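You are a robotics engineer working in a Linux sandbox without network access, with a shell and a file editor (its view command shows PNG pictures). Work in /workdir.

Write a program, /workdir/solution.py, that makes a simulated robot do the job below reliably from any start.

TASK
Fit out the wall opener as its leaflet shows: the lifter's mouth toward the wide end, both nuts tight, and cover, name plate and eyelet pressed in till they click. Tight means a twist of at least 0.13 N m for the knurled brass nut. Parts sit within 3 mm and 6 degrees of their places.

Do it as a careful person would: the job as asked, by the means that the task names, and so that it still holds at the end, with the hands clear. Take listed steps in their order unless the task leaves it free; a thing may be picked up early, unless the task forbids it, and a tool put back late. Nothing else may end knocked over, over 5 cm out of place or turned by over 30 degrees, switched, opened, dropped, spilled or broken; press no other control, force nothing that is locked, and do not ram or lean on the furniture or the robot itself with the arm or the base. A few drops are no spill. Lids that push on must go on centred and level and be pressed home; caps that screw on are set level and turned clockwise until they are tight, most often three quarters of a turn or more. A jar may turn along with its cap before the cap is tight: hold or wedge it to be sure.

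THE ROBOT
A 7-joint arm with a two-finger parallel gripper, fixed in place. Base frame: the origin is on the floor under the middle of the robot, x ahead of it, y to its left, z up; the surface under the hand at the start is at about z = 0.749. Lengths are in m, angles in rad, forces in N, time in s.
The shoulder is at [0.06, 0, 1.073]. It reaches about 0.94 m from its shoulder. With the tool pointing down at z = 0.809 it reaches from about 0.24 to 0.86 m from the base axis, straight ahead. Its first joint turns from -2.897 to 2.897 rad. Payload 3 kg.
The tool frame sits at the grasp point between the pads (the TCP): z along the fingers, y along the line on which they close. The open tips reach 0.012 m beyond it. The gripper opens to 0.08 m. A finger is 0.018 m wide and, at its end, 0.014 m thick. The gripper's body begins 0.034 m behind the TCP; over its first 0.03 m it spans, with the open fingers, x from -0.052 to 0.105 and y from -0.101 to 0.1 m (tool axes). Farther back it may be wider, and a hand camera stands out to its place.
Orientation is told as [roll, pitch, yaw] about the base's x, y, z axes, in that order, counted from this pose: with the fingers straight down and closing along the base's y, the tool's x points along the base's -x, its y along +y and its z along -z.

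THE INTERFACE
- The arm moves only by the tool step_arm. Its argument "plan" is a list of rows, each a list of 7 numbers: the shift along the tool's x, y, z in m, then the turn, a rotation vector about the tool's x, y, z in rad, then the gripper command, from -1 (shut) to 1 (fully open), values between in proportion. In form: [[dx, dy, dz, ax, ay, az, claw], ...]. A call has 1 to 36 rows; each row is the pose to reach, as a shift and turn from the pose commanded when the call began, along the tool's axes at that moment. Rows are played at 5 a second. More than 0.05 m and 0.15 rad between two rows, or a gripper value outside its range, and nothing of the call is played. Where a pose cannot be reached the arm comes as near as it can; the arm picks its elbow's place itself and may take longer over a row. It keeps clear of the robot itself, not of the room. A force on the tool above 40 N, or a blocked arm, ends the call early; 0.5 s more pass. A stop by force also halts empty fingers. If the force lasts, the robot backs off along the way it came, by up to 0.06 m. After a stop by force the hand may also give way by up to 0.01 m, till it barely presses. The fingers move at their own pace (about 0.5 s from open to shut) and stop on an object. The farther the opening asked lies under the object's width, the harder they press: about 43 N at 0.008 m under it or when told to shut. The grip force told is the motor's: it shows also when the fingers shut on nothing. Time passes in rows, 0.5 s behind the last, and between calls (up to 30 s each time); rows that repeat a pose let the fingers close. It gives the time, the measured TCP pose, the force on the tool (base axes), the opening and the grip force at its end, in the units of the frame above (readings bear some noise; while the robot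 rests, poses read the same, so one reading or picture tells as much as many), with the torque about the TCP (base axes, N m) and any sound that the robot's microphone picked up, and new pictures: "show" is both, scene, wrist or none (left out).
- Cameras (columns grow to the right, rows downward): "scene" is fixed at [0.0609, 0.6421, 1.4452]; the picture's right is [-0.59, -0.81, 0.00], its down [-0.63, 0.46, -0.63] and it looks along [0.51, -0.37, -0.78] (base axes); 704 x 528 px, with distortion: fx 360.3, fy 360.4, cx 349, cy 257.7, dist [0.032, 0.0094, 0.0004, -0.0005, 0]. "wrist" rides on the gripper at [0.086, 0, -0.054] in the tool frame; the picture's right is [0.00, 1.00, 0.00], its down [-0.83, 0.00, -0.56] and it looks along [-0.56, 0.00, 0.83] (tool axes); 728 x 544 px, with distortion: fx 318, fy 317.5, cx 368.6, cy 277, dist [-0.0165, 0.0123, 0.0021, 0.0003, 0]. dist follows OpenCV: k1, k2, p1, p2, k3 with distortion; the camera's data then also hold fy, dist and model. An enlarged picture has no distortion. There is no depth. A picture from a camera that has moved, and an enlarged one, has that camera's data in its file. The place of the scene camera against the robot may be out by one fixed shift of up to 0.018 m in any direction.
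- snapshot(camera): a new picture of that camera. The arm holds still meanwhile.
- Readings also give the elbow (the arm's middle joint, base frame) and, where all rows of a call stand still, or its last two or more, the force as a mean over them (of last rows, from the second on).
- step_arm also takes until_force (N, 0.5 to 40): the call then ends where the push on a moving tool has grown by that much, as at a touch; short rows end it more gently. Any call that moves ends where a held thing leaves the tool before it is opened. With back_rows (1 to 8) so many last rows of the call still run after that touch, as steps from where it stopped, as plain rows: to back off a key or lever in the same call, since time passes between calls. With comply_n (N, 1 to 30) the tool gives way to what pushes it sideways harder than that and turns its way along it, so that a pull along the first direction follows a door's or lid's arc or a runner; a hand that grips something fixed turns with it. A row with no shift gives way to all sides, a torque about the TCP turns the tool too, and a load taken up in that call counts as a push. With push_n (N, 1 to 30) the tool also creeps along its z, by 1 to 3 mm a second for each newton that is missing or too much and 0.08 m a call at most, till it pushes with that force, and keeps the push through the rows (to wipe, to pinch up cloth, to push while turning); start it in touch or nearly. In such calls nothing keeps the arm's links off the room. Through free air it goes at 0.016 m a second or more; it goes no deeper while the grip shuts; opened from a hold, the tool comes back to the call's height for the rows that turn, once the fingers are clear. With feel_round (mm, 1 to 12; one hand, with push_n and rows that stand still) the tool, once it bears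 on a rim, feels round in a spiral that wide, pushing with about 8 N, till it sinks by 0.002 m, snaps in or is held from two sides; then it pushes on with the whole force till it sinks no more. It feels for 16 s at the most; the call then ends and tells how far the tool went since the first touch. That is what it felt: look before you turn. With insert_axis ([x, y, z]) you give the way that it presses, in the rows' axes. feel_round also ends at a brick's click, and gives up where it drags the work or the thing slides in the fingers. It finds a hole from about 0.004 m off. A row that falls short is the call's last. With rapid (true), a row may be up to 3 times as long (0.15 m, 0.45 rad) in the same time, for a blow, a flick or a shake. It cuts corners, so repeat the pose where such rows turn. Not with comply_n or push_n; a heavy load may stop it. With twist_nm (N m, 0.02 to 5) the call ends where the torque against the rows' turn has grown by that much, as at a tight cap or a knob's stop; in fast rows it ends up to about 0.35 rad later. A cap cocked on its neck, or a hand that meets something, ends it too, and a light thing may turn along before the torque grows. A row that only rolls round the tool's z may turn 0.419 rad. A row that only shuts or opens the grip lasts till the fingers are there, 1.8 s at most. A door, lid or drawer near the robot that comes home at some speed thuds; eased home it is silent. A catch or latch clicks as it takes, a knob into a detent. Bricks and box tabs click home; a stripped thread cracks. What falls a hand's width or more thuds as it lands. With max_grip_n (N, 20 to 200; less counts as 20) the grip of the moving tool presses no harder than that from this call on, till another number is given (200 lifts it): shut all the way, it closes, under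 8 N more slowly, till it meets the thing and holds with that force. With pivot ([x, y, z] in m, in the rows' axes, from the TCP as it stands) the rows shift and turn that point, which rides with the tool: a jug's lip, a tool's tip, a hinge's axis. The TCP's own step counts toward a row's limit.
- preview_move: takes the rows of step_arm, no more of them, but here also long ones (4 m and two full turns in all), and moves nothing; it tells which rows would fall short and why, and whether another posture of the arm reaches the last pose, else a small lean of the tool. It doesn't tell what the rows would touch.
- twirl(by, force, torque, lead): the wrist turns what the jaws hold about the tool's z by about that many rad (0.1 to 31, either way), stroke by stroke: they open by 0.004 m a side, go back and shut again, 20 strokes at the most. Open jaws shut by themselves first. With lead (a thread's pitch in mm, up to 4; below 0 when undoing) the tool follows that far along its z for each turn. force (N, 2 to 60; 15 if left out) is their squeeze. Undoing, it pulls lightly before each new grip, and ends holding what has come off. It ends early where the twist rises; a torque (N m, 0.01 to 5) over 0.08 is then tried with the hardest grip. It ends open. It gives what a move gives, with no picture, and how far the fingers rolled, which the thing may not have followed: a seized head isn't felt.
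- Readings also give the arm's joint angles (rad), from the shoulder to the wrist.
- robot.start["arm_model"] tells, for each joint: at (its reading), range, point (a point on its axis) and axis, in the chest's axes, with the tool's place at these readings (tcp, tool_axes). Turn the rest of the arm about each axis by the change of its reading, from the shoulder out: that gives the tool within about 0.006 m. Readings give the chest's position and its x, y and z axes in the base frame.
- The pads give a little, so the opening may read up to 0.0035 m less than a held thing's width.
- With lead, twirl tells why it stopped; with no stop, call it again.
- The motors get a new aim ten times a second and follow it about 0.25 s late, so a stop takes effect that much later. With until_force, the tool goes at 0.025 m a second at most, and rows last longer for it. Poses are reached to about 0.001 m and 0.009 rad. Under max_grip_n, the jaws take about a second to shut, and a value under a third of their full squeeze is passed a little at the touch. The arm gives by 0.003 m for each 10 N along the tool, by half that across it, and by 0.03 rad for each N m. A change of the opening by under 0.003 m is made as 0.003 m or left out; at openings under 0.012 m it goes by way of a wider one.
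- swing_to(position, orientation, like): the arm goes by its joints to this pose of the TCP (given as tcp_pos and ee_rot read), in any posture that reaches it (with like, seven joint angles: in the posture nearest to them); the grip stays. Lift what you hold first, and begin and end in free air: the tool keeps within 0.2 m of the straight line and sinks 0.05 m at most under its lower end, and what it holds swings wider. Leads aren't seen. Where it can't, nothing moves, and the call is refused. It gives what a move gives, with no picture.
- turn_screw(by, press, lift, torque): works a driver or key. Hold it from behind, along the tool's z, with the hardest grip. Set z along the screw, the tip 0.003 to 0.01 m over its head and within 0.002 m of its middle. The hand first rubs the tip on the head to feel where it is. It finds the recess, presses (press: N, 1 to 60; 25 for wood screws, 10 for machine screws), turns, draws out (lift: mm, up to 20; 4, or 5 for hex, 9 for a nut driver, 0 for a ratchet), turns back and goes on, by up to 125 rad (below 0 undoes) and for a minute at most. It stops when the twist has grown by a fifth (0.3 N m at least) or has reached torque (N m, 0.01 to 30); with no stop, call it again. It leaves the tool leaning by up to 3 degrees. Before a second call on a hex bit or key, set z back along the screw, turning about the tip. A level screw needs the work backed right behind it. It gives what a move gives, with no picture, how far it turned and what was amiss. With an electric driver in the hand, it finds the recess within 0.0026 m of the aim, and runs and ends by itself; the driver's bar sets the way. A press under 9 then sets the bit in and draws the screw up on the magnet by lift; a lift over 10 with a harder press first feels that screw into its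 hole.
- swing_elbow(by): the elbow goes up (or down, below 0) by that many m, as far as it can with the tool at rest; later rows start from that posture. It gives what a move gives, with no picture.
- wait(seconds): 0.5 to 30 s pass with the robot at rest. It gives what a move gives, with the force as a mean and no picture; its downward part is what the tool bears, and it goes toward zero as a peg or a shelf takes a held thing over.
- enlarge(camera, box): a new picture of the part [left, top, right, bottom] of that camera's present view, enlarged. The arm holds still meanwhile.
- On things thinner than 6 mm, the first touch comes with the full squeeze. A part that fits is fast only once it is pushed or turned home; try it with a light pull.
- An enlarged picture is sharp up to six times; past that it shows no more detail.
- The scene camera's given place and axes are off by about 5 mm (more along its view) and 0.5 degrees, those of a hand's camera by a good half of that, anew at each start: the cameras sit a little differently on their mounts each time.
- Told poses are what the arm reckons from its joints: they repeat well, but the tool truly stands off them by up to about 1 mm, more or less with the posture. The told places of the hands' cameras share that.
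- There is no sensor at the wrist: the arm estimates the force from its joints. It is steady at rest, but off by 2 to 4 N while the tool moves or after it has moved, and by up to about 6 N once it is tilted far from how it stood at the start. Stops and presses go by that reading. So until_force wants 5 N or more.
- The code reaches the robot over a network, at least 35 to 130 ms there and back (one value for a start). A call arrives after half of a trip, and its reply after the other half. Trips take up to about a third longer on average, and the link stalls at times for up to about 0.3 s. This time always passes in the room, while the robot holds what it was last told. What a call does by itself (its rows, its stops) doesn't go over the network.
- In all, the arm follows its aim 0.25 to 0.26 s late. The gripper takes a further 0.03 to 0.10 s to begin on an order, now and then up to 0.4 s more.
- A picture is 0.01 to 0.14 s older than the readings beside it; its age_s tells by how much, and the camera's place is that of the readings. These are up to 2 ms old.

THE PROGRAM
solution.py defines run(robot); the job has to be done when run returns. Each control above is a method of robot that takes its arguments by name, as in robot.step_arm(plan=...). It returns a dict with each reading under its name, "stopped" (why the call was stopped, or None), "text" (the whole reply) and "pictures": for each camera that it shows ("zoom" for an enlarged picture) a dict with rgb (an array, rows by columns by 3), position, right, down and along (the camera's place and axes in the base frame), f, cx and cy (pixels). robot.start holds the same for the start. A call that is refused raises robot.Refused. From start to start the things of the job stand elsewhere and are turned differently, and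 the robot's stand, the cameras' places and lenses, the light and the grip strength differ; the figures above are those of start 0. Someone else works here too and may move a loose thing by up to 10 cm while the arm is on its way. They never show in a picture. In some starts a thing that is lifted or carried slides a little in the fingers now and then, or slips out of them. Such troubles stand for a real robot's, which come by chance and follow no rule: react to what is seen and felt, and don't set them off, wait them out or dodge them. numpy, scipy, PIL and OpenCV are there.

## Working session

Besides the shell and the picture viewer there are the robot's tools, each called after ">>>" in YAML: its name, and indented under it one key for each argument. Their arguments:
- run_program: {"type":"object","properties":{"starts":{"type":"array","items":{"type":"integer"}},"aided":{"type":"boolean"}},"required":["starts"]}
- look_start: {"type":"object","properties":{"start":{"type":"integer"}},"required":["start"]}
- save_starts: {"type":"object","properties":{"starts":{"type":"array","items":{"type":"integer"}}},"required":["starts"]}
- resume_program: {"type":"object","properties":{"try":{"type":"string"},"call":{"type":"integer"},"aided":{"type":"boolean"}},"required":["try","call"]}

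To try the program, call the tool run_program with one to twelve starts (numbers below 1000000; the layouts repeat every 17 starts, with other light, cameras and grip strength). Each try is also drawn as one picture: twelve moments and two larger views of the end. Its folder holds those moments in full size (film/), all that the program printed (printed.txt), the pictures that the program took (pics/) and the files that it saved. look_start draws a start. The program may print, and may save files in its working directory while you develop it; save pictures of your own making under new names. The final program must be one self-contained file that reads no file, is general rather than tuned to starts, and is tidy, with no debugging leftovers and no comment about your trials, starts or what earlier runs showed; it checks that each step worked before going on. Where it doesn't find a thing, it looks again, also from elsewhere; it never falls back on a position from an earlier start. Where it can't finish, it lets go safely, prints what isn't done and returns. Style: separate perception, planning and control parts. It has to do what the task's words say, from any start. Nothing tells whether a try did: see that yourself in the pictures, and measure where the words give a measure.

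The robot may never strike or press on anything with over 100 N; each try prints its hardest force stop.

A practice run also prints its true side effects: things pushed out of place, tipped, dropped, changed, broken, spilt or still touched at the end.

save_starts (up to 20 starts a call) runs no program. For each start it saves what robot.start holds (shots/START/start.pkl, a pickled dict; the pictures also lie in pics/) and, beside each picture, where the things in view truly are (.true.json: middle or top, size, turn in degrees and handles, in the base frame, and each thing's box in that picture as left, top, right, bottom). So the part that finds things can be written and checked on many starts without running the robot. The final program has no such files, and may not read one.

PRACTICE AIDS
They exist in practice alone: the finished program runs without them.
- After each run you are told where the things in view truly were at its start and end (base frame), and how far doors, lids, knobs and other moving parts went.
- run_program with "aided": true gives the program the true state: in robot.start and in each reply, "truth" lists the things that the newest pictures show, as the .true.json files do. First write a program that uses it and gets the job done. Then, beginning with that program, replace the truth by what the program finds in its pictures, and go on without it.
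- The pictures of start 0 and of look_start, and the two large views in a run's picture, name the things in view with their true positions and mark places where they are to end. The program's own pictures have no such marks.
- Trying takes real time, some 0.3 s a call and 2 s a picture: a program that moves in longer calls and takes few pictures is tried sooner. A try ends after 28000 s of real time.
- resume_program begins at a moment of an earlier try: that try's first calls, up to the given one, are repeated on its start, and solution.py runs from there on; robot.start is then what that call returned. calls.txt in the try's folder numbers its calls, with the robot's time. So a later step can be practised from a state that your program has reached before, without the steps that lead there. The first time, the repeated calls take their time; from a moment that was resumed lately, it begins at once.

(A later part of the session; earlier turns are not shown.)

```bash
cd /workdir && cat src/a_geometry.py src/b_models.py src/c_view.py
```

```text
import contextlib
import functools
import itertools
from dataclasses import dataclass, replace

import cv2
import numpy as np
from scipy.optimize import least_squares
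from scipy.spatial import ConvexHull, cKDTree
from scipy.spatial.transform import Rotation

MM = 1e-3
DEG = np.pi / 180


# ======================================================================================
# Geometry: poses are 4 x 4 matrices
# ======================================================================================

def pose_of(position=(0, 0, 0), yaw=0.0, pitch=0.0, roll=0.0):
    pose = np.eye(4)
    pose[:3, :3] = Rotation.from_euler("xyz", [roll, pitch, yaw]).as_matrix()
    pose[:3, 3] = position
    return pose


def twist_pose(twist):
    """The pose given by a shift and a rotation vector."""
    pose = np.eye(4)
    pose[:3, :3] = Rotation.from_rotvec(twist[3:6]).as_matrix()
    pose[:3, 3] = twist[:3]
    return pose


def twist_of(pose):
    return np.r_[pose[:3, 3], Rotation.from_matrix(pose[:3, :3]).as_rotvec()]


def inverse(pose):
    result = np.eye(4)
    result[:3, :3] = pose[:3, :3].T
    result[:3, 3] = -pose[:3, :3].T @ pose[:3, 3]
    return result


def apply(pose, points):
    return np.asarray(points) @ pose[:3, :3].T + pose[:3, 3]


def shifted(pose, shift):
    result = pose.copy()
    result[:3, 3] += shift
    return result


def raised(pose, height):
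    return shifted(pose, (0, 0, height))


def turned_about(axis, angle, pose):
    """The pose turned about the z of another pose."""
    return axis @ pose_of(yaw=angle) @ inverse(axis) @ pose


def yaw_of(pose):
    return np.arctan2(-pose[0, 1], pose[1, 1])


def tilt_of(pose):
    return np.arccos(np.clip(pose[2, 2], -1, 1))


def wrap(angle):
    return (angle + np.pi) % (2 * np.pi) - np.pi


def unit(vectors):
    return vectors / (np.linalg.norm(vectors, axis=-1, keepdims=True) + 1e-12)


def flat_distance(a, b):
    return np.linalg.norm(a[:2, 3] - b[:2, 3])


def meeting_point(eyes, points):
    """The point that lies nearest to most of the rays from the eyes through the points."""
    rays = unit(points - eyes)
    return least_squares(lambda point: np.cross(point - eyes, rays).ravel(), points.mean(0),
                         loss="cauchy", f_scale=2 * MM).x


def circle(radius, x=0.0, sides=36):
    angles = np.arange(sides) * 2 * np.pi / sides
    return np.c_[x + radius * np.cos(angles), radius * np.sin(angles)]


def at_height(outline, z):
    return np.c_[outline, np.full(len(outline), z)]


def mirrored(half):
    """The anticlockwise outline whose half at y > 0 is given, from +x to -x."""
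    half = np.array(half, float)
    return np.vstack([half, half[::-1] * [1, -1]])


def along_segment(a, b, spacing):
    count = max(1, round(np.linalg.norm(b - a) / spacing))
    return a + ((np.arange(count) + 0.5) / count)[:, None] * (b - a)


class Solid:
    """A convex body, from its corners in mm: face planes and points along its edges."""

    def __init__(self, *corners, crease=30 * DEG, spacing=1.5 * MM):
        hull = ConvexHull(np.vstack(corners) * MM)
        self.corners = hull.points[hull.vertices]
        self.planes = np.unique(hull.equations.round(7), axis=0)
        rows = []
        for face, (simplex, neighbours) in enumerate(zip(hull.simplices, hull.neighbors)):
            for k, other in enumerate(neighbours):
                n1, n2 = hull.equations[face, :3], hull.equations[other, :3]
                if other > face and n1 @ n2 < 0.9999:
                    a, b = hull.points[np.delete(simplex, k)]
                    rows += [np.r_[p, unit(b - a), n1, n2] for p in along_segment(a, b, spacing)]
        self.points, self.tangents, self.normals1, self.normals2 = np.hsplit(np.array(rows), 4)
        self.sharp = (self.normals1 * self.normals2).sum(1) < np.cos(crease)

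    def edges(self, eye):
        """Rows of point, tangent and polarity for the silhouette and the creases facing the eye."""
        front1 = ((eye - self.points) * self.normals1).sum(1) > 0
        front2 = ((eye - self.points) * self.normals2).sum(1) > 0
        seen = (front1 != front2) | (front1 & self.sharp)
        return np.c_[self.points[seen], self.tangents[seen], np.zeros(seen.sum())]

    def hides(self, points, eye, margin):
        """Which of the points lie behind or in this body, grown by the margin."""
        outside = points @ self.planes[:, :3].T + self.planes[:, 3] - margin
        rate = (eye - points) @ self.planes[:, :3].T
        crossing = -outside / np.where(np.abs(rate) < 1e-12, 1e-12, rate)
        enter = np.where(rate < 0, crossing, 0).max(1)
        leave = np.where(rate >= 0, crossing, 1).min(1)
        return np.maximum(enter, 0) < leave


def line(corners, polarity, spacing=1.5):
    """Edge rows of a line through corners in mm; polarity 1 means darker on its left."""
    corners = np.array(corners, float)
    return np.array([np.r_[point * MM, unit(b - a), polarity] for a, b in zip(corners, corners[1:])
                     for point in along_segment(a, b, spacing)])


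def rim(outline, z, polarity, spacing=1.5):
    """Edge rows of a level, anticlockwise outline; polarity 1 means darker inside, seen from above."""
    return line(at_height(np.vstack([outline, outline[:1]]), z), polarity, spacing)


class Shape:
    """What a thing looks like: convex bodies and the rims on their faces."""

    def __init__(self, solids, rims=()):
        self.solids = solids
        self.rims = np.vstack([np.empty((0, 7)), *rims])

    def edges(self, eye):
        rows = np.vstack([self.rims] + [solid.edges(eye) for solid in self.solids])
        return rows[~self.hides(rows[:, :3], eye, -0.1 * MM)]

    def hides(self, points, eye, margin):
        hidden = np.zeros(len(points), bool)
        for solid in self.solids:
            hidden |= solid.hides(points, eye, margin)
        return hidden


def turned(*profile, x=0.0, **options):
    """A round body from (radius, height) pairs in mm."""
    return Solid(*[at_height(circle(radius, x), z) for radius, z in profile], **options)


def block(xs, ys, zs):
    return Solid(np.array(list(itertools.product(xs, ys, zs)), float))


# ======================================================================================
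# Models of the kit and the hand (mm). A part's origin is the middle of its underside.
# The plaque's origin lies in its top face, with x toward the wide end.
# ======================================================================================

def inset(outline, width):
    edges = unit(np.roll(outline, -1, 0) - outline)
    after = np.c_[-edges[:, 1], edges[:, 0]]
    before = np.roll(after, 1, 0)
    return outline + width * (after + before) / (1 + (after * before).sum(1))[:, None]


def chamfered(outline, height, chamfer, **options):
    ends = inset(outline, chamfer)
    return Solid(at_height(ends, 0), at_height(outline, chamfer), at_height(outline, height - chamfer),
                 at_height(ends, height), **options)


def across_y(profile, half_width):
    """Corners of an (x, z) profile drawn out to both sides along y."""
    profile = np.array(profile, float)
    return np.vstack([np.insert(profile, 1, y, axis=1) for y in (-half_width, half_width)])


SILHOUETTE_ONLY = np.pi

PLAQUE_OUTLINE = mirrored([
    (140.3, 0.5), (140, 13), (139, 27), (137.4, 36), (134.8, 46), (131.6, 53.2), (126.8, 58.9),
    (120.4, 63.7), (114, 66.6), (105, 69.3), (98, 70.7), (84, 72.2), (75, 72.3), (65, 71.6),
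    (53.6, 70), (36.8, 66.4), (21.4, 61.8), (8.8, 57.4), (-17.8, 46.6), (-36.4, 38), (-42, 34.6),
    (-47.8, 29.2), (-55.4, 27.4), (-70, 26), (-84, 24.5), (-93, 23.8), (-101.2, 24.1),
    (-108.6, 28.2), (-115.2, 32.8), (-120.8, 35), (-129.4, 34.8), (-136, 29.4), (-138.8, 23.1),
    (-140, 14), (-140.3, 0.5)]) - [0.3, 0]
PLAQUE_HEIGHT = 28.8 * MM
JIG_OUTLINE, JIG_HEIGHT = mirrored([(161, 91), (-161, 91)]), 18 * MM
POCKET_X, SLOT_X, HOLE_X, STUD_XS, STUD_TOP = 52, 108, -117.1, (0, -72), 14
SLOT_OUTLINE = mirrored([(13.4, 30.4), (-3.8, 30.4), (-13.4, 20.8)]) + [SLOT_X, 0]
PLAQUE = Shape([turned((3, 0), (3, STUD_TOP), x=x, crease=SILHOUETTE_ONLY) for x in STUD_XS],
               [rim(PLAQUE_OUTLINE, -0.5, -1, 4), rim(SLOT_OUTLINE, -0.7, 1),
                rim(circle(20.45, POCKET_X, 72), -0.7, 1), rim(circle(7.35, HOLE_X), -0.5, 1)])

SLAB = Shape([block((-140, 140), (-72, 72), (-20, -0.8))])

PLATE_OUTLINE = mirrored([(13, 30), (-3.7, 30), (-13, 20.7)])
LIFTER_CORNERS = np.vstack([circle(12.4, 36.1, 24), circle(12.4, -36.1, 24),
                            mirrored([(13.9, 21.2), (-13.9, 21.2)])])
LIFTER_OUTLINE = LIFTER_CORNERS[ConvexHull(LIFTER_CORNERS).vertices]
HOOD = [(13, 3), (13, 24), (2, 24), (-7, 19.4), (-13.2, 9.6), (-13.2, 3)]


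@dataclass(eq=False)
class Kind:
    """A kind of part. Its colour is the mean and spread of `tints` against the bench;
    `shows_top` tells whether its shape lets top and underside be told apart."""
    name: str
    shape: Shape
    colour: tuple
    is_round: bool = True
    shows_top: bool = False

    def __post_init__(self):
        self.corners = np.vstack([solid.corners for solid in self.shape.solids])
        self.radius = np.linalg.norm(self.corners[:, :2], axis=1).max()
        self.height = self.corners[:, 2].max()
        self.middle = np.array([0, 0, self.height / 2])
        self.waist = (self.shape.solids[-1].corners[:, 2].min() + self.height) / 2
        outline = ConvexHull(self.corners[:, :2])
        self.area, self.inner_radius = outline.volume, -outline.equations[:, 2].max()


BRASS = ((0, 0.33, -0.6), (0.9, 0.18, 0.28))
MAGNET = Kind("magnet", Shape([turned((11.5, 0), (12.5, 1.1), (12.5, 8.6), (11.4, 9.8))]),
              ((0.25, 0.15, 0.13), (0.7, 0.08, 0.12)))
COVER = Kind("cover", Shape([turned((19, 0), (19.95, 1), (19.95, 13.6), (19.45, 14.7), (18.8, 15.3),
                                    crease=SILHOUETTE_ONLY)]),
             ((-0.55, 0.37, 0.02), (0.35, 0.1, 0.08)))
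PLATE = Kind("name plate", Shape([chamfered(PLATE_OUTLINE, 14, 0.7)]),
             ((-0.4, -0.17, -0.05), (0.3, 0.1, 0.09)), is_round=False)
EYELET = Kind("eyelet", Shape([turned((7, 0), (7, 8)), turned((12, 8), (12, 16))],
                              [rim(circle(4.4, 0, 24), 16, 1), rim(circle(4.4, 0, 24), 0, -1)]),
              BRASS, shows_top=True)
LIFTER = Kind("lifter",
              Shape([chamfered(LIFTER_OUTLINE, 5, 0.5, crease=SILHOUETTE_ONLY),
                     Solid(across_y(HOOD, 20), crease=SILHOUETTE_ONLY)],
                    [rim(circle(3.6, x, 16), 5, 0) for x in (-36, 36)]),
              ((-0.85, 0.19, 0.11), (0.4, 0.08, 0.09)), is_round=False, shows_top=True)
NUT = Kind("nut", Shape([turned((9.35, 0), (10.35, 3.2), (10.35, 15.4), (8.1, 16.7), (3, 17))],
                       [rim(circle(3.3, 0, 24), 0, -1)]), BRASS, shows_top=True)
KINDS = (MAGNET, COVER, PLATE, EYELET, LIFTER, NUT)
NUT_PITCH = 1 * MM


@dataclass(frozen=True)
class Seat:
    """A part's place on the plaque: the height of its underside as it enters, and at home."""
    name: str
    kind: Kind
    x: float
    mouth: float
    home: float

    @property
    def clicks(self):
        return self.kind in (COVER, PLATE, EYELET)

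    def pose(self, plaque, height):
        return plaque @ pose_of((self.x, 0, height))


LEAFLET = [Seat(name, kind, x * MM, mouth * MM, home * MM) for name, kind, x, mouth, home in (
    ("magnet", MAGNET, POCKET_X, -5, -15),
    ("cover", COVER, POCKET_X, 0, -5),
    ("name plate", PLATE, SLOT_X, 0, -5),
    ("eyelet", EYELET, HOLE_X, 0, -8),
    ("lifter", LIFTER, np.mean(STUD_XS), STUD_TOP, 0),
    ("first nut", NUT, STUD_XS[0], STUD_TOP, 5.7),
    ("second nut", NUT, STUD_XS[1], STUD_TOP, 5.7))]

FULL_OPENING = 80 * MM


def finger_shape(gap):
    """The fingers at an opening, in the hand's frame."""
    solids = []
    for side in (-1, 1):
        inner = side * gap / MM / 2
        solids.append(block((-10, 10), (inner - side, inner + side * 15), (-12.5, 9)))
        solids.append(Solid(np.array([(x, inner + side * y, z) for x in (-12, 12)
                                      for y, z in ((7, 6), (15, 6), (7, 45), (30, 34), (30, 45))], float)))
    return Shape(solids)


# The edges of the fully open fingers that the hand camera sees, in the hand's frame.
FINGER_MARKS = Shape([], [
    line(np.array(corners) * [1, side, 1], -side * polarity, 0.7) for side in (-1, 1)
    for corners, polarity in (([(-9, 41, -9.2), (-9, 48.3, -9.2)], 1),
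                              ([(-9, 49.15, -8), (-9, 49.15, 4.5)], 1),
                              ([(-9, 54, -8), (-9, 54, 4.5)], 0),
                              ([(-7, 48.5, 5.5), (7, 48.5, 5.5)], 1),
                              ([(9, 47.5, 5.5), (9, 41, 5.5)], 1))])

# ======================================================================================
# Perception: pictures and model fitting
# ======================================================================================

def told_pose(picture):
    """The camera's pose as the robot tells it, with z along its view."""
    pose = np.eye(4)
    axes = np.c_[picture["right"], picture["down"], picture["along"]]
    pose[:3, :3], pose[:3, 3] = Rotation.from_matrix(axes).as_matrix(), picture["position"]
    return pose


class View:
    """A picture with its camera's pose, and the (shape, pose) pairs known to stand in the way."""

    def __init__(self, picture, pose, blockers=()):
        self.rgb = np.ascontiguousarray(picture["rgb"])
        self.focal = np.array([picture["f"], picture.get("fy", picture["f"])])
        self.centre = np.array([picture["cx"], picture["cy"]])
        self.distortion = picture.get("dist")
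        self.pose = pose
        self.blockers = list(blockers)
        self.smooth = cv2.GaussianBlur(self.rgb.astype(np.float32), (0, 0), 0.8)
        self.field = functools.cache(lambda sigma: edge_field(self.rgb, sigma))

    def pixels(self, local):
        """Pixels of points given in the camera's frame."""
        xy = local[..., :2] / np.maximum(local[..., 2:], 1e-3)
        if self.distortion is not None:
            k1, k2, p1, p2, k3 = self.distortion
            x, y = np.clip(xy[..., 0], -2.5, 2.5), np.clip(xy[..., 1], -2.5, 2.5)
            r = x * x + y * y
            gain = 1 + r * (k1 + r * (k2 + r * k3))
            xy = np.stack([x * gain + 2 * p1 * x * y + p2 * (r + 2 * x * x),
                           y * gain + 2 * p2 * x * y + p1 * (r + 2 * y * y)], -1)
        return self.centre + self.focal * xy

    def project(self, points):
        return self.pixels(apply(inverse(self.pose), points))

    def inside(self, pixels, border=2):
        size = np.array(self.rgb.shape[1::-1])
        return ((pixels >= border) & (pixels < size - 1 - border)).all(-1)

    def blocked(self, points):
        eye = self.pose[:3, 3]
        hidden = np.zeros(len(points), bool)
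        for shape, pose in self.blockers:
            back = inverse(pose)
            hidden |= shape.hides(apply(back, points), apply(back, eye), 0.6 * MM)
        return hidden

    def edges(self, shape, local):
        """The visible edge rows of a shape whose pose in the camera's frame is `local`,
        with their pixels, their normals in the picture and the size of a pixel there."""
        rows = shape.edges(inverse(local)[:3, 3])
        points = apply(local, rows[:, :3])
        pixels = self.pixels(points)
        ahead = self.pixels(apply(local, rows[:, :3] + 0.1 * MM * rows[:, 3:6])) - pixels
        keep = self.inside(pixels) & ~self.blocked(apply(self.pose, points))
        keep &= np.linalg.norm(ahead, axis=1) > 0.025 * MM * self.focal[0] / points[:, 2]
        normals = unit(np.c_[-ahead[:, 1], ahead[:, 0]])
        return rows[keep], pixels[keep], normals[keep], points[keep, 2] / self.focal[0]


def sample(image, pixels):
    grid = np.asarray(pixels, np.float32)
    return cv2.remap(image, grid[..., 0], grid[..., 1], cv2.INTER_LINEAR,
                     borderMode=cv2.BORDER_REPLICATE)


def edge_field(image, sigma, knee=0.035):
    """Per pixel, the doubled direction of the colour edge there, with a length from 0 to 1."""
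    levels = cv2.GaussianBlur(np.log(image.astype(np.float32) + 20), (0, 0), sigma)
    gx = cv2.Sobel(levels, cv2.CV_32F, 1, 0, scale=sigma / 8)
    gy = cv2.Sobel(levels, cv2.CV_32F, 0, 1, scale=sigma / 8)
    xx, yy, xy = (gx * gx).mean(2), (gy * gy).mean(2), (gx * gy).mean(2)
    return np.dstack([xx - yy, 2 * xy]) / (xx + yy + knee ** 2)[..., None]


def doubled(normals):
    return np.c_[normals[:, 0] ** 2 - normals[:, 1] ** 2, 2 * normals[:, 0] * normals[:, 1]]


def find_edges(view, pixels, normals, polarity, reach):
    """The offset in pixels of the best edge along each normal, and whether there is one."""
    offsets = np.arange(-reach - 1, reach + 2)
    lines = pixels[:, None] + normals[:, None] * offsets[:, None]
    across = np.c_[normals[:, 1], -normals[:, 0]][:, None]
    profile = np.mean([sample(view.smooth, lines + k * across) for k in range(-2, 3)], 0)
    slope = (profile[:, 2:] - profile[:, :-2]) / 2
    strength = np.linalg.norm(slope, axis=2) * (polarity[:, None] * slope.sum(2) >= 0)
    peak = (strength[:, 1:-1] >= strength[:, :-2]) & (strength[:, 1:-1] > strength[:, 2:])
    merit = strength[:, 1:-1] * peak * np.exp(-(offsets[2:-2] / reach) ** 2)
    best = merit.argmax(1) + 1
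    before, top, after = (strength[np.arange(len(best)), best + k] for k in (-1, 0, 1))
    fraction = np.clip(0.5 * (before - after) / np.minimum(before - 2 * top + after, -1e-6), -1, 1)
    return best - reach + fraction, (merit.max(1) > 0) & (top > 1.5 + 0.01 * profile.mean((1, 2)))


def fit_edges(views, shape, local_pose, spread, reaches):
    """Fit parameters so that the shape's edges lie on those of the pictures.

    local_pose(parameters, view) is the shape's pose in that camera's frame; the parameters
    are expected within `spread` of zero. Returns them and the share of edges that agree."""
    spread = np.asarray(spread, float)
    free = np.diag(spread)[spread > 0]
    scaled, support = np.zeros(len(free)), 0.0
    for reach in reaches:
        matches, expected = [], 0
        for view in views:
            rows, pixels, normals, size = view.edges(shape, local_pose(scaled @ free, view))
            if len(rows):
                span = max(2, round(reach / np.median(size)))
                offset, found = find_edges(view, pixels, normals, rows[:, 6], span)
                target = (pixels * normals).sum(1) + offset
                matches.append((view, rows[found, :3], normals[found], target[found], size[found]))
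                expected += len(rows)
        if sum(len(match[1]) for match in matches) < 8:
            return scaled @ free, 0.0

        def misses(values):
            return np.concatenate([
                ((view.pixels(apply(local_pose(values @ free, view), points)) * normals).sum(1)
                 - target) * size for view, points, normals, target, size in matches])

        noise = np.hypot(0.08 * MM, 0.25 * np.concatenate([match[4] for match in matches]))
        miss = misses(scaled)
        slopes = np.array([(misses(scaled + 0.01 * step) - miss) / 0.01
                           for step in np.eye(len(free))]).T
        change = np.zeros(len(free))
        for width in np.array([1, 0.6, 0.4, 0.3, 0.25, 0.25]) * reach:
            weight = 0.25 / noise ** 2 / (1 + ((miss + slopes @ change) / width) ** 2) ** 2
            weighted = slopes.T * weight
            change = -np.linalg.solve(weighted @ slopes + np.eye(len(free)),
                                      weighted @ miss + scaled)
        scaled = scaled + change
        support = (np.abs(miss + slopes @ change) < 2.5 * noise).sum() / expected
    return scaled @ free, support


FINE_REACHES = np.array([1.2, 0.8, 0.5, 0.4, 0.35]) * MM


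def fit_pose(views, shape, pose, spread, reaches=FINE_REACHES):
    """Refine a pose; `spread` tells how freely it may shift and turn along its own axes."""
    twist, support = fit_edges(views, shape, lambda t, v: inverse(v.pose) @ pose @ twist_pose(t),
                               spread, reaches)
    return pose @ twist_pose(twist), support


def search_pose(view, shape, poses, shifts, grain):
    """Of all the poses, each moved by all the shifts, the one whose edges match best."""
    back = inverse(view.pose)
    depth = apply(back, poses[0][:3, 3])[2]
    field = view.field(round(max(0.8, 0.5 * grain * view.focal[0] / depth), 1))
    moves = np.float32(shifts @ back[:3, :3].T)
    best = (-1.0, poses[0])
    for pose in poses:
        rows, pixels, normals, _ = view.edges(shape, back @ pose)
        if len(rows) < 8:
            continue
        some = slice(None, None, max(1, len(rows) // 120))
        points = np.float32(apply(back @ pose, rows[some, :3]))
        depths = points[:, 2] + moves[:, 2:]
        maps = [np.float32(pixels[some, k] - view.focal[k] * points[:, k] / points[:, 2])
                + np.float32(view.focal[k]) * (points[:, k] + moves[:, k, None]) / depths for k in (0, 1)]
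        found = cv2.remap(field, *maps, cv2.INTER_LINEAR, borderMode=cv2.BORDER_CONSTANT)
        scores = found.reshape(len(moves), -1) @ np.float32(doubled(normals[some]).ravel()) / len(points)
        if scores.max() > best[0]:
            best = (scores.max(), shifted(pose, shifts[scores.argmax()]))
    return best[1], best[0]


def shift_grid(axes, spans, grain):
    """All shifts along the given axes, up to their spans, in steps of the grain."""
    steps = [np.arange(-round(span / grain), round(span / grain) + 1) * grain for span in spans]
    return np.array(list(itertools.product(*steps))) @ np.array(axes, float)
```

```bash
cd /workdir && cat src/d_scan.py src/e_stereo.py src/f_parts.py src/p_arm.py
```

```text
def top_view(view, plane, extent, grain):
    """The picture laid out on a plane: rows run along the plane's y, columns along its x."""
    xs, ys = np.arange(extent[0], extent[1], grain), np.arange(extent[2], extent[3], grain)
    points = apply(plane, np.dstack([*np.meshgrid(xs, ys), np.zeros((len(ys), len(xs)))]))
    pixels = view.project(points)
    return sample(view.rgb, pixels), view.inside(pixels), points


def scan(view, outline, plane, extent, grain, yaws):
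    """How well a level outline, given as edge rows, matches at best on a plane, and at which pose."""
    image, seen, points = top_view(view, plane, extent, grain)
    field = edge_field(image, 1.0) * cv2.erode(seen.astype(np.uint8), np.ones((5, 5)))[..., None]
    half = int(np.linalg.norm(outline[:, :2], axis=1).max() / grain) + 2
    matches = []
    for yaw in yaws:
        turn = pose_of(yaw=yaw)[:2, :2]
        cells = np.round(outline[:, :2] @ turn.T / grain).astype(int) + half
        kernel = np.zeros((2 * half + 1, 2 * half + 1, 2), np.float32)
        np.add.at(kernel, (cells[:, 1], cells[:, 0]), -doubled(outline[:, 3:5] @ turn.T) / len(outline))
        score = sum(cv2.filter2D(field[..., k], -1, kernel[..., k], borderType=cv2.BORDER_CONSTANT)
                    for k in (0, 1))
        matches.append((score.max(), pose_of(points.reshape(-1, 3)[score.argmax()], yaw_of(plane) + yaw)))
    return max(matches, key=lambda match: match[0])


def standing_points(views, table, grain=1.2 * MM, span=0.4):
    """Points of things that stand on the table, from overhead pictures taken side by side."""
    eye = views[0].pose[:3, 3]
    plane = pose_of((*eye[:2], table))
    layers = []
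    for view in views:
        image, seen, points = top_view(view, plane, (-span, span, -span, span), grain)
        blocked = view.blocked(points[::8, ::8].reshape(-1, 3)).reshape(seen[::8, ::8].shape)
        blocked = cv2.dilate(blocked.astype(np.uint8), np.ones((3, 3)))
        seen &= cv2.resize(blocked, seen.shape[::-1], interpolation=cv2.INTER_NEAREST) == 0
        levels = np.log(image.astype(np.float32) + 20)
        detail = cv2.GaussianBlur(levels, (0, 0), 0.8) - cv2.GaussianBlur(levels, (0, 0), 4)
        layers.append(np.dstack([detail, seen.astype(np.float32)]))
    contrast = np.abs(layers[0][..., :3]).sum(2)
    marked = (contrast > 0.1) & (layers[0][..., 3] > 0)
    baselines = [(view.pose[:2, 3] - eye[:2]) / grain for view in views[1:]]
    step = 1 / np.linalg.norm(baselines[0])
    parallaxes = np.arange(-0.8, 1.5, step)
    costs = np.empty((len(parallaxes), marked.sum()), np.float32)
    for row, parallax in zip(costs, parallaxes):
        cost = 0
        for layer, baseline in zip(layers[1:], baselines):
            other = cv2.warpAffine(layer, np.c_[np.eye(2), baseline * parallax], marked.shape[::-1])
            difference = cv2.transform(cv2.absdiff(other, layers[0]), np.array([[1.0, 1, 1, 0]]))
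            cost = cost + np.where(other[..., 3] > 0.99, difference, 1)
        row[:] = cv2.blur(cost, (7, 7))[marked]
    best, columns = np.clip(costs.argmin(0), 1, len(costs) - 2), np.arange(costs.shape[1])
    before, least, after = (costs[best + k, columns] for k in (-1, 0, 1))
    for k in range(-3, 4):
        costs[np.clip(best + k, 0, len(costs) - 1), columns] = np.inf
    sure = (least < 0.6 * costs.min(0)) & (least < 1.2 * cv2.blur(contrast, (7, 7))[marked])
    sure &= least <= np.minimum(before, after)
    fraction = 0.5 * (before - after) / np.maximum(np.maximum(before, after) - least, 1e-6)
    parallax, ground = (parallaxes[best] + step * fraction)[sure], points[marked][sure]
    found = ground + (eye - ground) * (parallax / (1 + parallax))[:, None]
    return found[found[:, 2] > table + 12 * MM]


def without_ghosts(points, views, bench):
    """The points, less those that are stray and those through which a view sees the bare bench."""
    for view in views:
        bare = (np.abs(tints(view.smooth, bench)) < [0.09, 0.5, 0.09]).all(2).astype(np.uint8)
        pixels = view.project(points)
        columns, rows = np.clip(pixels.round().astype(int), 0, np.array(bare.shape[::-1]) - 1).T
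        points = points[~(view.inside(pixels) & (cv2.erode(bare, np.ones((5, 5)))[rows, columns] > 0))]
    return points[cKDTree(points).query_ball_point(points, 8 * MM, return_length=True) >= 25]


# ======================================================================================
# Perception: finding the parts
# ======================================================================================

LIKELY = 0.36


@dataclass(eq=False)
class Sighting:
    """A part as it was seen, and how well its edges and its colour matched, each from 0 to 1."""
    kind: Kind
    pose: np.ndarray
    edges: float = 1.0
    colour: float = 1.0
    tumbled: bool = False

    @property
    def score(self):
        return self.edges * self.colour

    @property
    def close_score(self):
        """The score from close by, where edges are sharp and bright metal mirrors what is near."""
        return self.edges * (1 + self.colour) / 2


def tints(rgb, bench):
    """Lightness, redness and blueness against the bench's colour, all as log ratios."""
    ratio = np.log(rgb.astype(np.float32) + 8) - np.log(bench + 8).astype(np.float32)
    return ratio - ratio[..., 1:2] * np.float32([1, 0, 1])


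def likeness(kind, rgb, bench):
    """How much each colour is that of a kind of part, from 0 to 1."""
    mean, spread = np.float32(kind.colour)[:, [1, 0, 2]]
    return 1 / (1 + (((tints(rgb, bench) - mean) / spread) ** 2).sum(-1) ** 2 / 9)


def bench_colour(view, plaque):
    """The colour of the bench top, from a band around the jig."""
    band = np.vstack([rim(JIG_OUTLINE + np.sign(JIG_OUTLINE) * width, -PLAQUE_HEIGHT / MM, 0, 5)[:, :3]
                      for width in (12, 20, 28)])
    points = apply(plaque, band)
    pixels = view.project(points)
    seen = view.inside(pixels) & ~view.blocked(points)
    return np.median(sample(view.smooth, pixels[seen][None])[0], 0) if seen.sum() > 40 else None


def ground_height(plaque, point):
    """The height of what a part at this point stands on: the plaque, its jig or the bench."""
    x, y, _ = apply(inverse(plaque), point) / MM
    for outline, height in ((PLAQUE_OUTLINE, PLAQUE_HEIGHT), (JIG_OUTLINE, JIG_HEIGHT)):
        if cv2.pointPolygonTest(np.float32(outline), (x, y), False) > 0:
            return plaque[2, 3] - PLAQUE_HEIGHT + height
    return plaque[2, 3] - PLAQUE_HEIGHT


def colour_spots(kind, image, bench, grain, count):
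    """Cells of a top view at the middle of patches with the colour and the size of a part."""
    inner = kind.radius / grain + 0.5
    outer = inner + 6 * MM / grain
    steps = np.arange(-int(outer), int(outer) + 1)
    distance = np.hypot(*np.meshgrid(steps, steps))
    disc, ring = distance <= inner, (distance > inner + 2) & (distance <= outer)
    kernel = (disc - ring * disc.sum() / ring.sum()) * grain ** 2 / kind.area
    response = cv2.filter2D(likeness(kind, image, bench), -1, np.float32(kernel))
    spots = []
    while len(spots) < count and response.max() > 0.2:
        row, column = np.unravel_index(response.argmax(), response.shape)
        spots.append((row, column))
        cv2.circle(response, (int(column), int(row)), int(inner), 0.0, -1)
    return spots


def colour_match(view, kind, pose, bench):
    """How well what is in sight of a part's outline is filled with its colour, from 0 to 1."""
    corners = apply(pose, kind.corners)
    corners = corners[~view.blocked(corners)]
    if len(corners) < 3:
        return 0.0
    outline = cv2.convexHull(np.int32(view.project(corners).round()))
    mask = cv2.fillConvexPoly(np.zeros(view.rgb.shape[:2], np.uint8), outline, 1) > 0
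    return min(1.0, likeness(kind, view.smooth[mask], bench).mean() / 0.55) if mask.any() else 0.0


def match_part(view, kind, place, span, grain, bench):
    """The best pose of a part that stands within the span of a place."""
    yaws = [0.0] if kind.is_round else np.linspace(0, 2 * np.pi, 72, endpoint=False)
    poses = [pose_of(place, yaw) for yaw in yaws]
    pose, agreement = search_pose(view, kind.shape, poses, shift_grid(np.eye(3)[:2], [span] * 2, grain), grain)
    spread = [3 * MM, 3 * MM, 0, 0, 0, 0 if kind.is_round else 0.1]
    fits = [fit_pose([view], kind.shape, pose @ pose_of(yaw=yaw), spread, np.r_[2 * grain, grain, FINE_REACHES])
            for yaw in ([0.0] if kind.is_round else [0.0, np.pi])]
    pose, support = max(fits, key=lambda fit: fit[1])
    return Sighting(kind, pose, np.sqrt(max(agreement, 0) * support), colour_match(view, kind, pose, bench))


def overlap(a, b):
    return flat_distance(a.pose, b.pose) < 0.75 * (a.kind.inner_radius + b.kind.inner_radius)


def in_full_view(view, sighting):
    corners = apply(sighting.pose, sighting.kind.corners)
    return view.inside(view.project(corners), 30).all() and not view.blocked(corners).any()


def colour_places(view, plaque, kind, bench, grain=1.5 * MM):
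    """Points on the ground around the plaque where something of a part's colour and size stands."""
    plane = raised(plaque, 10 * MM - PLAQUE_HEIGHT)
    image, seen, points = top_view(view, plane, (-0.38, 0.3, -0.4, 0.16), grain)
    image[~seen] = bench
    eye, places = view.pose[:3, 3], []
    for cell in colour_spots(kind, image, bench, grain, 5):
        spot = points[cell]
        if not view.blocked(spot[None])[0]:
            ground = ground_height(plaque, spot)
            place = spot + (eye - spot) * (ground + 0.6 * kind.height - spot[2]) / (eye[2] - spot[2])
            places.append(np.r_[place[:2], ground_height(plaque, place)])
    return places


def find_parts(view, plaque, kinds, bench):
    """Sightings of these kinds of parts standing around the plaque, the best first."""
    sightings = [match_part(view, kind, place, 0.4 * kind.radius, 1.5 * MM, bench)
                 for kind in kinds for place in colour_places(view, plaque, kind, bench)]
    kept = []
    for sighting in sorted(sightings, key=lambda sighting: -sighting.score):
        if sighting.score > LIKELY and not any(overlap(sighting, other) for other in kept):
            kept.append(sighting)
    return kept


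@functools.cache
def attitudes(kind):
    """The ways in which a part may come to lie, as poses that have its middle at the origin."""
    if kind.is_round:
        turns = [pose_of(yaw=yaw, pitch=tilt) for tilt in np.linspace(0, np.pi, 15)
                 for yaw in np.linspace(0, 2 * np.pi, 1 + int(28 * np.sin(tilt)), endpoint=False)]
    else:
        hull = ConvexHull(kind.corners)
        sides = np.diff(kind.corners[hull.simplices], axis=1)
        faces = hull.equations[np.linalg.norm(np.cross(sides[:, 0], sides[:, 1]), axis=1) > 1.5e-4, :3]
        tilted = [pose_of(yaw=yaw * DEG, pitch=tilt * DEG)[:3, 2]
                  for tilt in (14, 28, 42) for yaw in range(0, 360, 45)]
        turns = [pose_of(yaw=yaw * DEG, pitch=-np.arcsin(x), roll=np.arctan2(y, z))
                 for x, y, z in [*np.unique(-faces.round(1), axis=0), *tilted] for yaw in range(0, 360, 8)]
    return [turn @ pose_of(-kind.middle) for turn in turns if kind.shows_top or turn[2, 2] > -0.1]


def find_tumbled(views, kind, middle, bench):
    """The best pose of a part that lies in any way near a point, by views from several sides."""
    grain, span = max(1.2 * MM, kind.radius / 20), 10 * MM + 0.2 * kind.radius
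    trials = [(shifted(attitude, middle), [], []) for attitude in attitudes(kind)]
    for view in views:
        shifts = shift_grid(view.pose[:3, :2].T, [span] * 2, grain)
        for pose, agreements, middles in trials:
            found, agreement = search_pose(view, kind.shape, [pose], shifts, grain)
            agreements.append(max(agreement, 0))
            middles.append(apply(found, kind.middle))
        trials = sorted(trials, key=lambda trial: -sum(trial[1]))[:max(12, len(trials) // 3)]

    def fit(pose, agreements, middles):
        """Refine a trial; each view may be off by a little, as the camera's aim is not exact."""
        pose = shifted(pose, meeting_point(np.array([view.pose[:3, 3] for view in views]), np.array(middles)) - middle)

        def local(values, view):
            aside = values[6:].reshape(-1, 2)[views.index(view)]
            return shifted(inverse(view.pose) @ pose @ twist_pose(values), (*aside, 0))

        spread = [3 * MM] * 3 + [0.15, 0.15, 0 if kind.is_round else 0.15] + [2 * MM] * (2 * len(views))
        values, support = fit_edges(views, kind.shape, local, spread, np.r_[3 * MM, 2 * MM, 1.5 * MM, FINE_REACHES])
        count = sum(len(view.edges(kind.shape, local(values, view))[0]) for view in views)
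        return (support - 0.4) * count, pose @ twist_pose(values), np.sqrt(np.mean(agreements) * support)

    fits = [fit(*trial) for trial in trials[:12]]
    for merit, pose, edges in fits: log('   trial', kind.name, round(merit), round(edges, 2), apply(pose, kind.middle).round(4), pose[:3, 2].round(2), round(yaw_of(pose) / DEG))  #DEV
    _, pose, edges = max(fits, key=lambda result: result[0])
    return Sighting(kind, pose, edges, np.mean([colour_match(view, kind, pose, bench) for view in views]), True)


def find_seated(view, seat, plaque, bench):
    """The best pose of a part that is somewhere between the mouth of its seat and home."""
    kind, grain = seat.kind, 0.7 * MM
    view.blockers.append((SLAB, raised(plaque, min(0, seat.home + kind.height - 1.3 * MM))))
    poses = [seat.pose(plaque, height) for height in np.arange(seat.home, seat.mouth + 2 * MM, grain)]
    pose, agreement = search_pose(view, kind.shape, poses, np.zeros((1, 3)), grain)
    spread = [0.4 * MM, 0.4 * MM, 2 * MM, 0.03, 0.03, 0 if kind.is_round else 0.01]
    pose, support = fit_pose([view], kind.shape, pose, spread, np.r_[2 * MM, 1.6 * MM, FINE_REACHES])
    log('seated', (twist_of(inverse(seat.pose(plaque, seat.home)) @ pose) * 1e3).round(1), round(agreement, 2), round(support, 2), round(colour_match(view, kind, pose, bench), 2))  #DEV
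    return Sighting(kind, pose, np.sqrt(max(agreement, 0) * support), colour_match(view, kind, pose, bench))


def find_held(view, kind, hand, expected):
    """The pose of a part between the fingers, where it may have slid from the expected pose."""
    level = pose_of(hand[:3, 3], yaw_of(hand))

    def fit(pose, spread, reaches):
        def moved(twist):
            return level @ twist_pose(twist) @ inverse(level) @ pose

        twist, support = fit_edges([view], kind.shape, lambda t, v: inverse(v.pose) @ moved(t), spread, reaches)
        return moved(twist), support

    spin = 0 if kind.is_round else 0.01
    firm = fit(expected, [2 * MM, 1 * MM, 0.2 * MM, 0, 0, spin], np.r_[3 * MM, 2 * MM, FINE_REACHES])
    tilted = [level @ pose_of(pitch=pitch) @ inverse(level) @ expected for pitch in np.arange(-24, 25, 6) * DEG]
    guess, _ = search_pose(view, kind.shape, tilted, shift_grid(level[:3, [0, 2]].T, [9 * MM] * 2, 0.7 * MM), 0.7 * MM)
    slid = fit(guess, [2 * MM, 1 * MM, 2 * MM, 0, 0.1, spin], np.r_[1.5 * MM, FINE_REACHES])
    for name, (pose, support) in (('firm', firm), ('slid', slid)):  #DEV
        log('held', name, (twist_of(inverse(level) @ pose @ inverse(expected) @ level) * 1e3).round(1), round(support, 2))  #DEV
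    keep('held', kind=kind.name, expected=expected, firm=firm, slid=slid)  #DEV
    return slid if slid[1] > firm[1] + 0.08 else firm


# ======================================================================================
# Control
# ======================================================================================

class Setback(Exception):
    """A step did not work as planned, and may be tried again."""


class Arm:
    """Moves the hand through poses in the base frame and keeps its latest reading."""

    MOST_ROWS = 36

    def __init__(self, robot):
        self.robot = robot
        self.kinematics = Kinematics(robot.start)
        self.clicks = 0
        self.note(robot.start)
        self.aim, self.opening = self.pose, self.gap

    def note(self, reading):
        roll, pitch, yaw = reading["ee_rot"]
        self.pose = pose_of(reading["tcp_pos"], yaw, pitch, roll)
        self.last_joint = reading["joint angles"][6]
        self.gap, self.squeeze = reading["finger_gap"], reading["grip_force"]
        self.clicks += any(sound in str(reading.get("heard")) for sound in ("snap", "click"))
        self.stopped = reading.get("stopped") or next((key for key in reading if "out of reach" in key), "")

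    def play(self, poses, openings=None, **options):
        """Go through the poses; tells whether the last one was reached without a stop."""
        openings = openings or [self.opening] * len(poses)
        rows = list(zip(poses, np.clip(2 * np.array(openings) / FULL_OPENING - 1, -1, 1).tolist()))
        self.opening = openings[-1]
        for first in range(0, len(rows), self.MOST_ROWS):
            batch = rows[first:first + self.MOST_ROWS]
            origin = inverse(self.aim @ TOOL_IN_HAND)
            plan = [[*twist_of(origin @ pose @ TOOL_IN_HAND).tolist(), claw] for pose, claw in batch]
            try:
                self.note(self.robot.step_arm(plan=plan, **options))
            except self.robot.Refused as refusal:
                raise Setback(f"a move was refused: {refusal}") from refusal
            self.aim = self.pose if self.stopped else batch[-1][0]
            if self.stopped:
                return False
        return True

    def turn_to(self, goal):
        return self.kinematics.turn(self.pose, self.last_joint, goal)

    def move(self, goal, step=0.03):
        """Go straight to a pose through free air, making up for half of the arm's present miss."""
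        self.aim = self.aim @ twist_pose(twist_of(inverse(self.aim) @ self.pose) / 2)
        return self.play(path(self.aim, goal, self.turn_to(goal), step) + [goal])

    def rise(self, height, step=0.02, **options):
        """Go straight up, or down if the height is below zero."""
        start, goal = self.aim, raised(self.aim, height)
        reached = self.play(path(start, goal, 0.0, step) + [goal], **options)
        if not reached:
            self.aim = raised(start, self.pose[2, 3] - start[2, 3])
        return reached

    def push(self, depth, force):
        """Go down by the depth at most; tells whether something pushed back with this force."""
        return not self.rise(-depth, 2 * MM, until_force=force)

    def feel_round(self, force):
        """Bear down and feel round for a hole; tells whether one was felt."""
        down = -(self.aim @ TOOL_IN_HAND)[2, :3]
        self.play([self.aim] * 3, push_n=force, feel_round=3, insert_axis=down.tolist())
        self.aim = self.pose
        return "sank" in self.stopped

    def turn_about(self, axis, angle, **options):
        """Turn clockwise about a nut's axis and sink with its thread; returns how far it turned."""
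        start = self.aim
        angles = np.linspace(0, angle, int(angle / 0.14) + 2)[1:]
        self.play([raised(turned_about(axis, -turn, start), -NUT_PITCH * turn / (2 * np.pi))
                   for turn in angles], **options)
        return wrap(yaw_of(start) - yaw_of(self.aim))

    def regrip(self, goal, axis, squeeze):
        """Open, turn back about a nut's axis to the goal and shut again with this squeeze."""
        angle = wrap(yaw_of(goal) - yaw_of(self.aim))
        back = [turned_about(axis, -turn, goal) for turn in np.linspace(angle, 0, int(abs(angle) / 0.14) + 2)]
        return self.play([self.aim] + back + [goal] * 2, [STROKE_OPENING] * (len(back) + 1) + [0.0] * 2,
                         max_grip_n=squeeze)

    def relax(self):
        """Stop bearing down on what is under the hand."""
        if self.pose[2, 3] - self.aim[2, 3] > 1 * MM:
            self.rise(self.pose[2, 3] - self.aim[2, 3])

    def set_opening(self, opening):
        self.play([self.aim] * 2, [opening] * 2, max_grip_n=200)

    def swing(self, goal):
        """Go by the joints to a pose in free air, ending with the elbow up."""
        posture = self.kinematics.posture(goal, swivel=True)
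        if posture is None:
            return False
        try:
            self.note(self.robot.swing_to(
                position=goal[:3, 3].tolist(), like=posture.tolist(),
                orientation=Rotation.from_matrix(goal[:3, :3]).as_euler("xyz").tolist()))
        except self.robot.Refused:
            return False
        self.aim = self.pose if self.stopped else goal
        return not self.stopped
```

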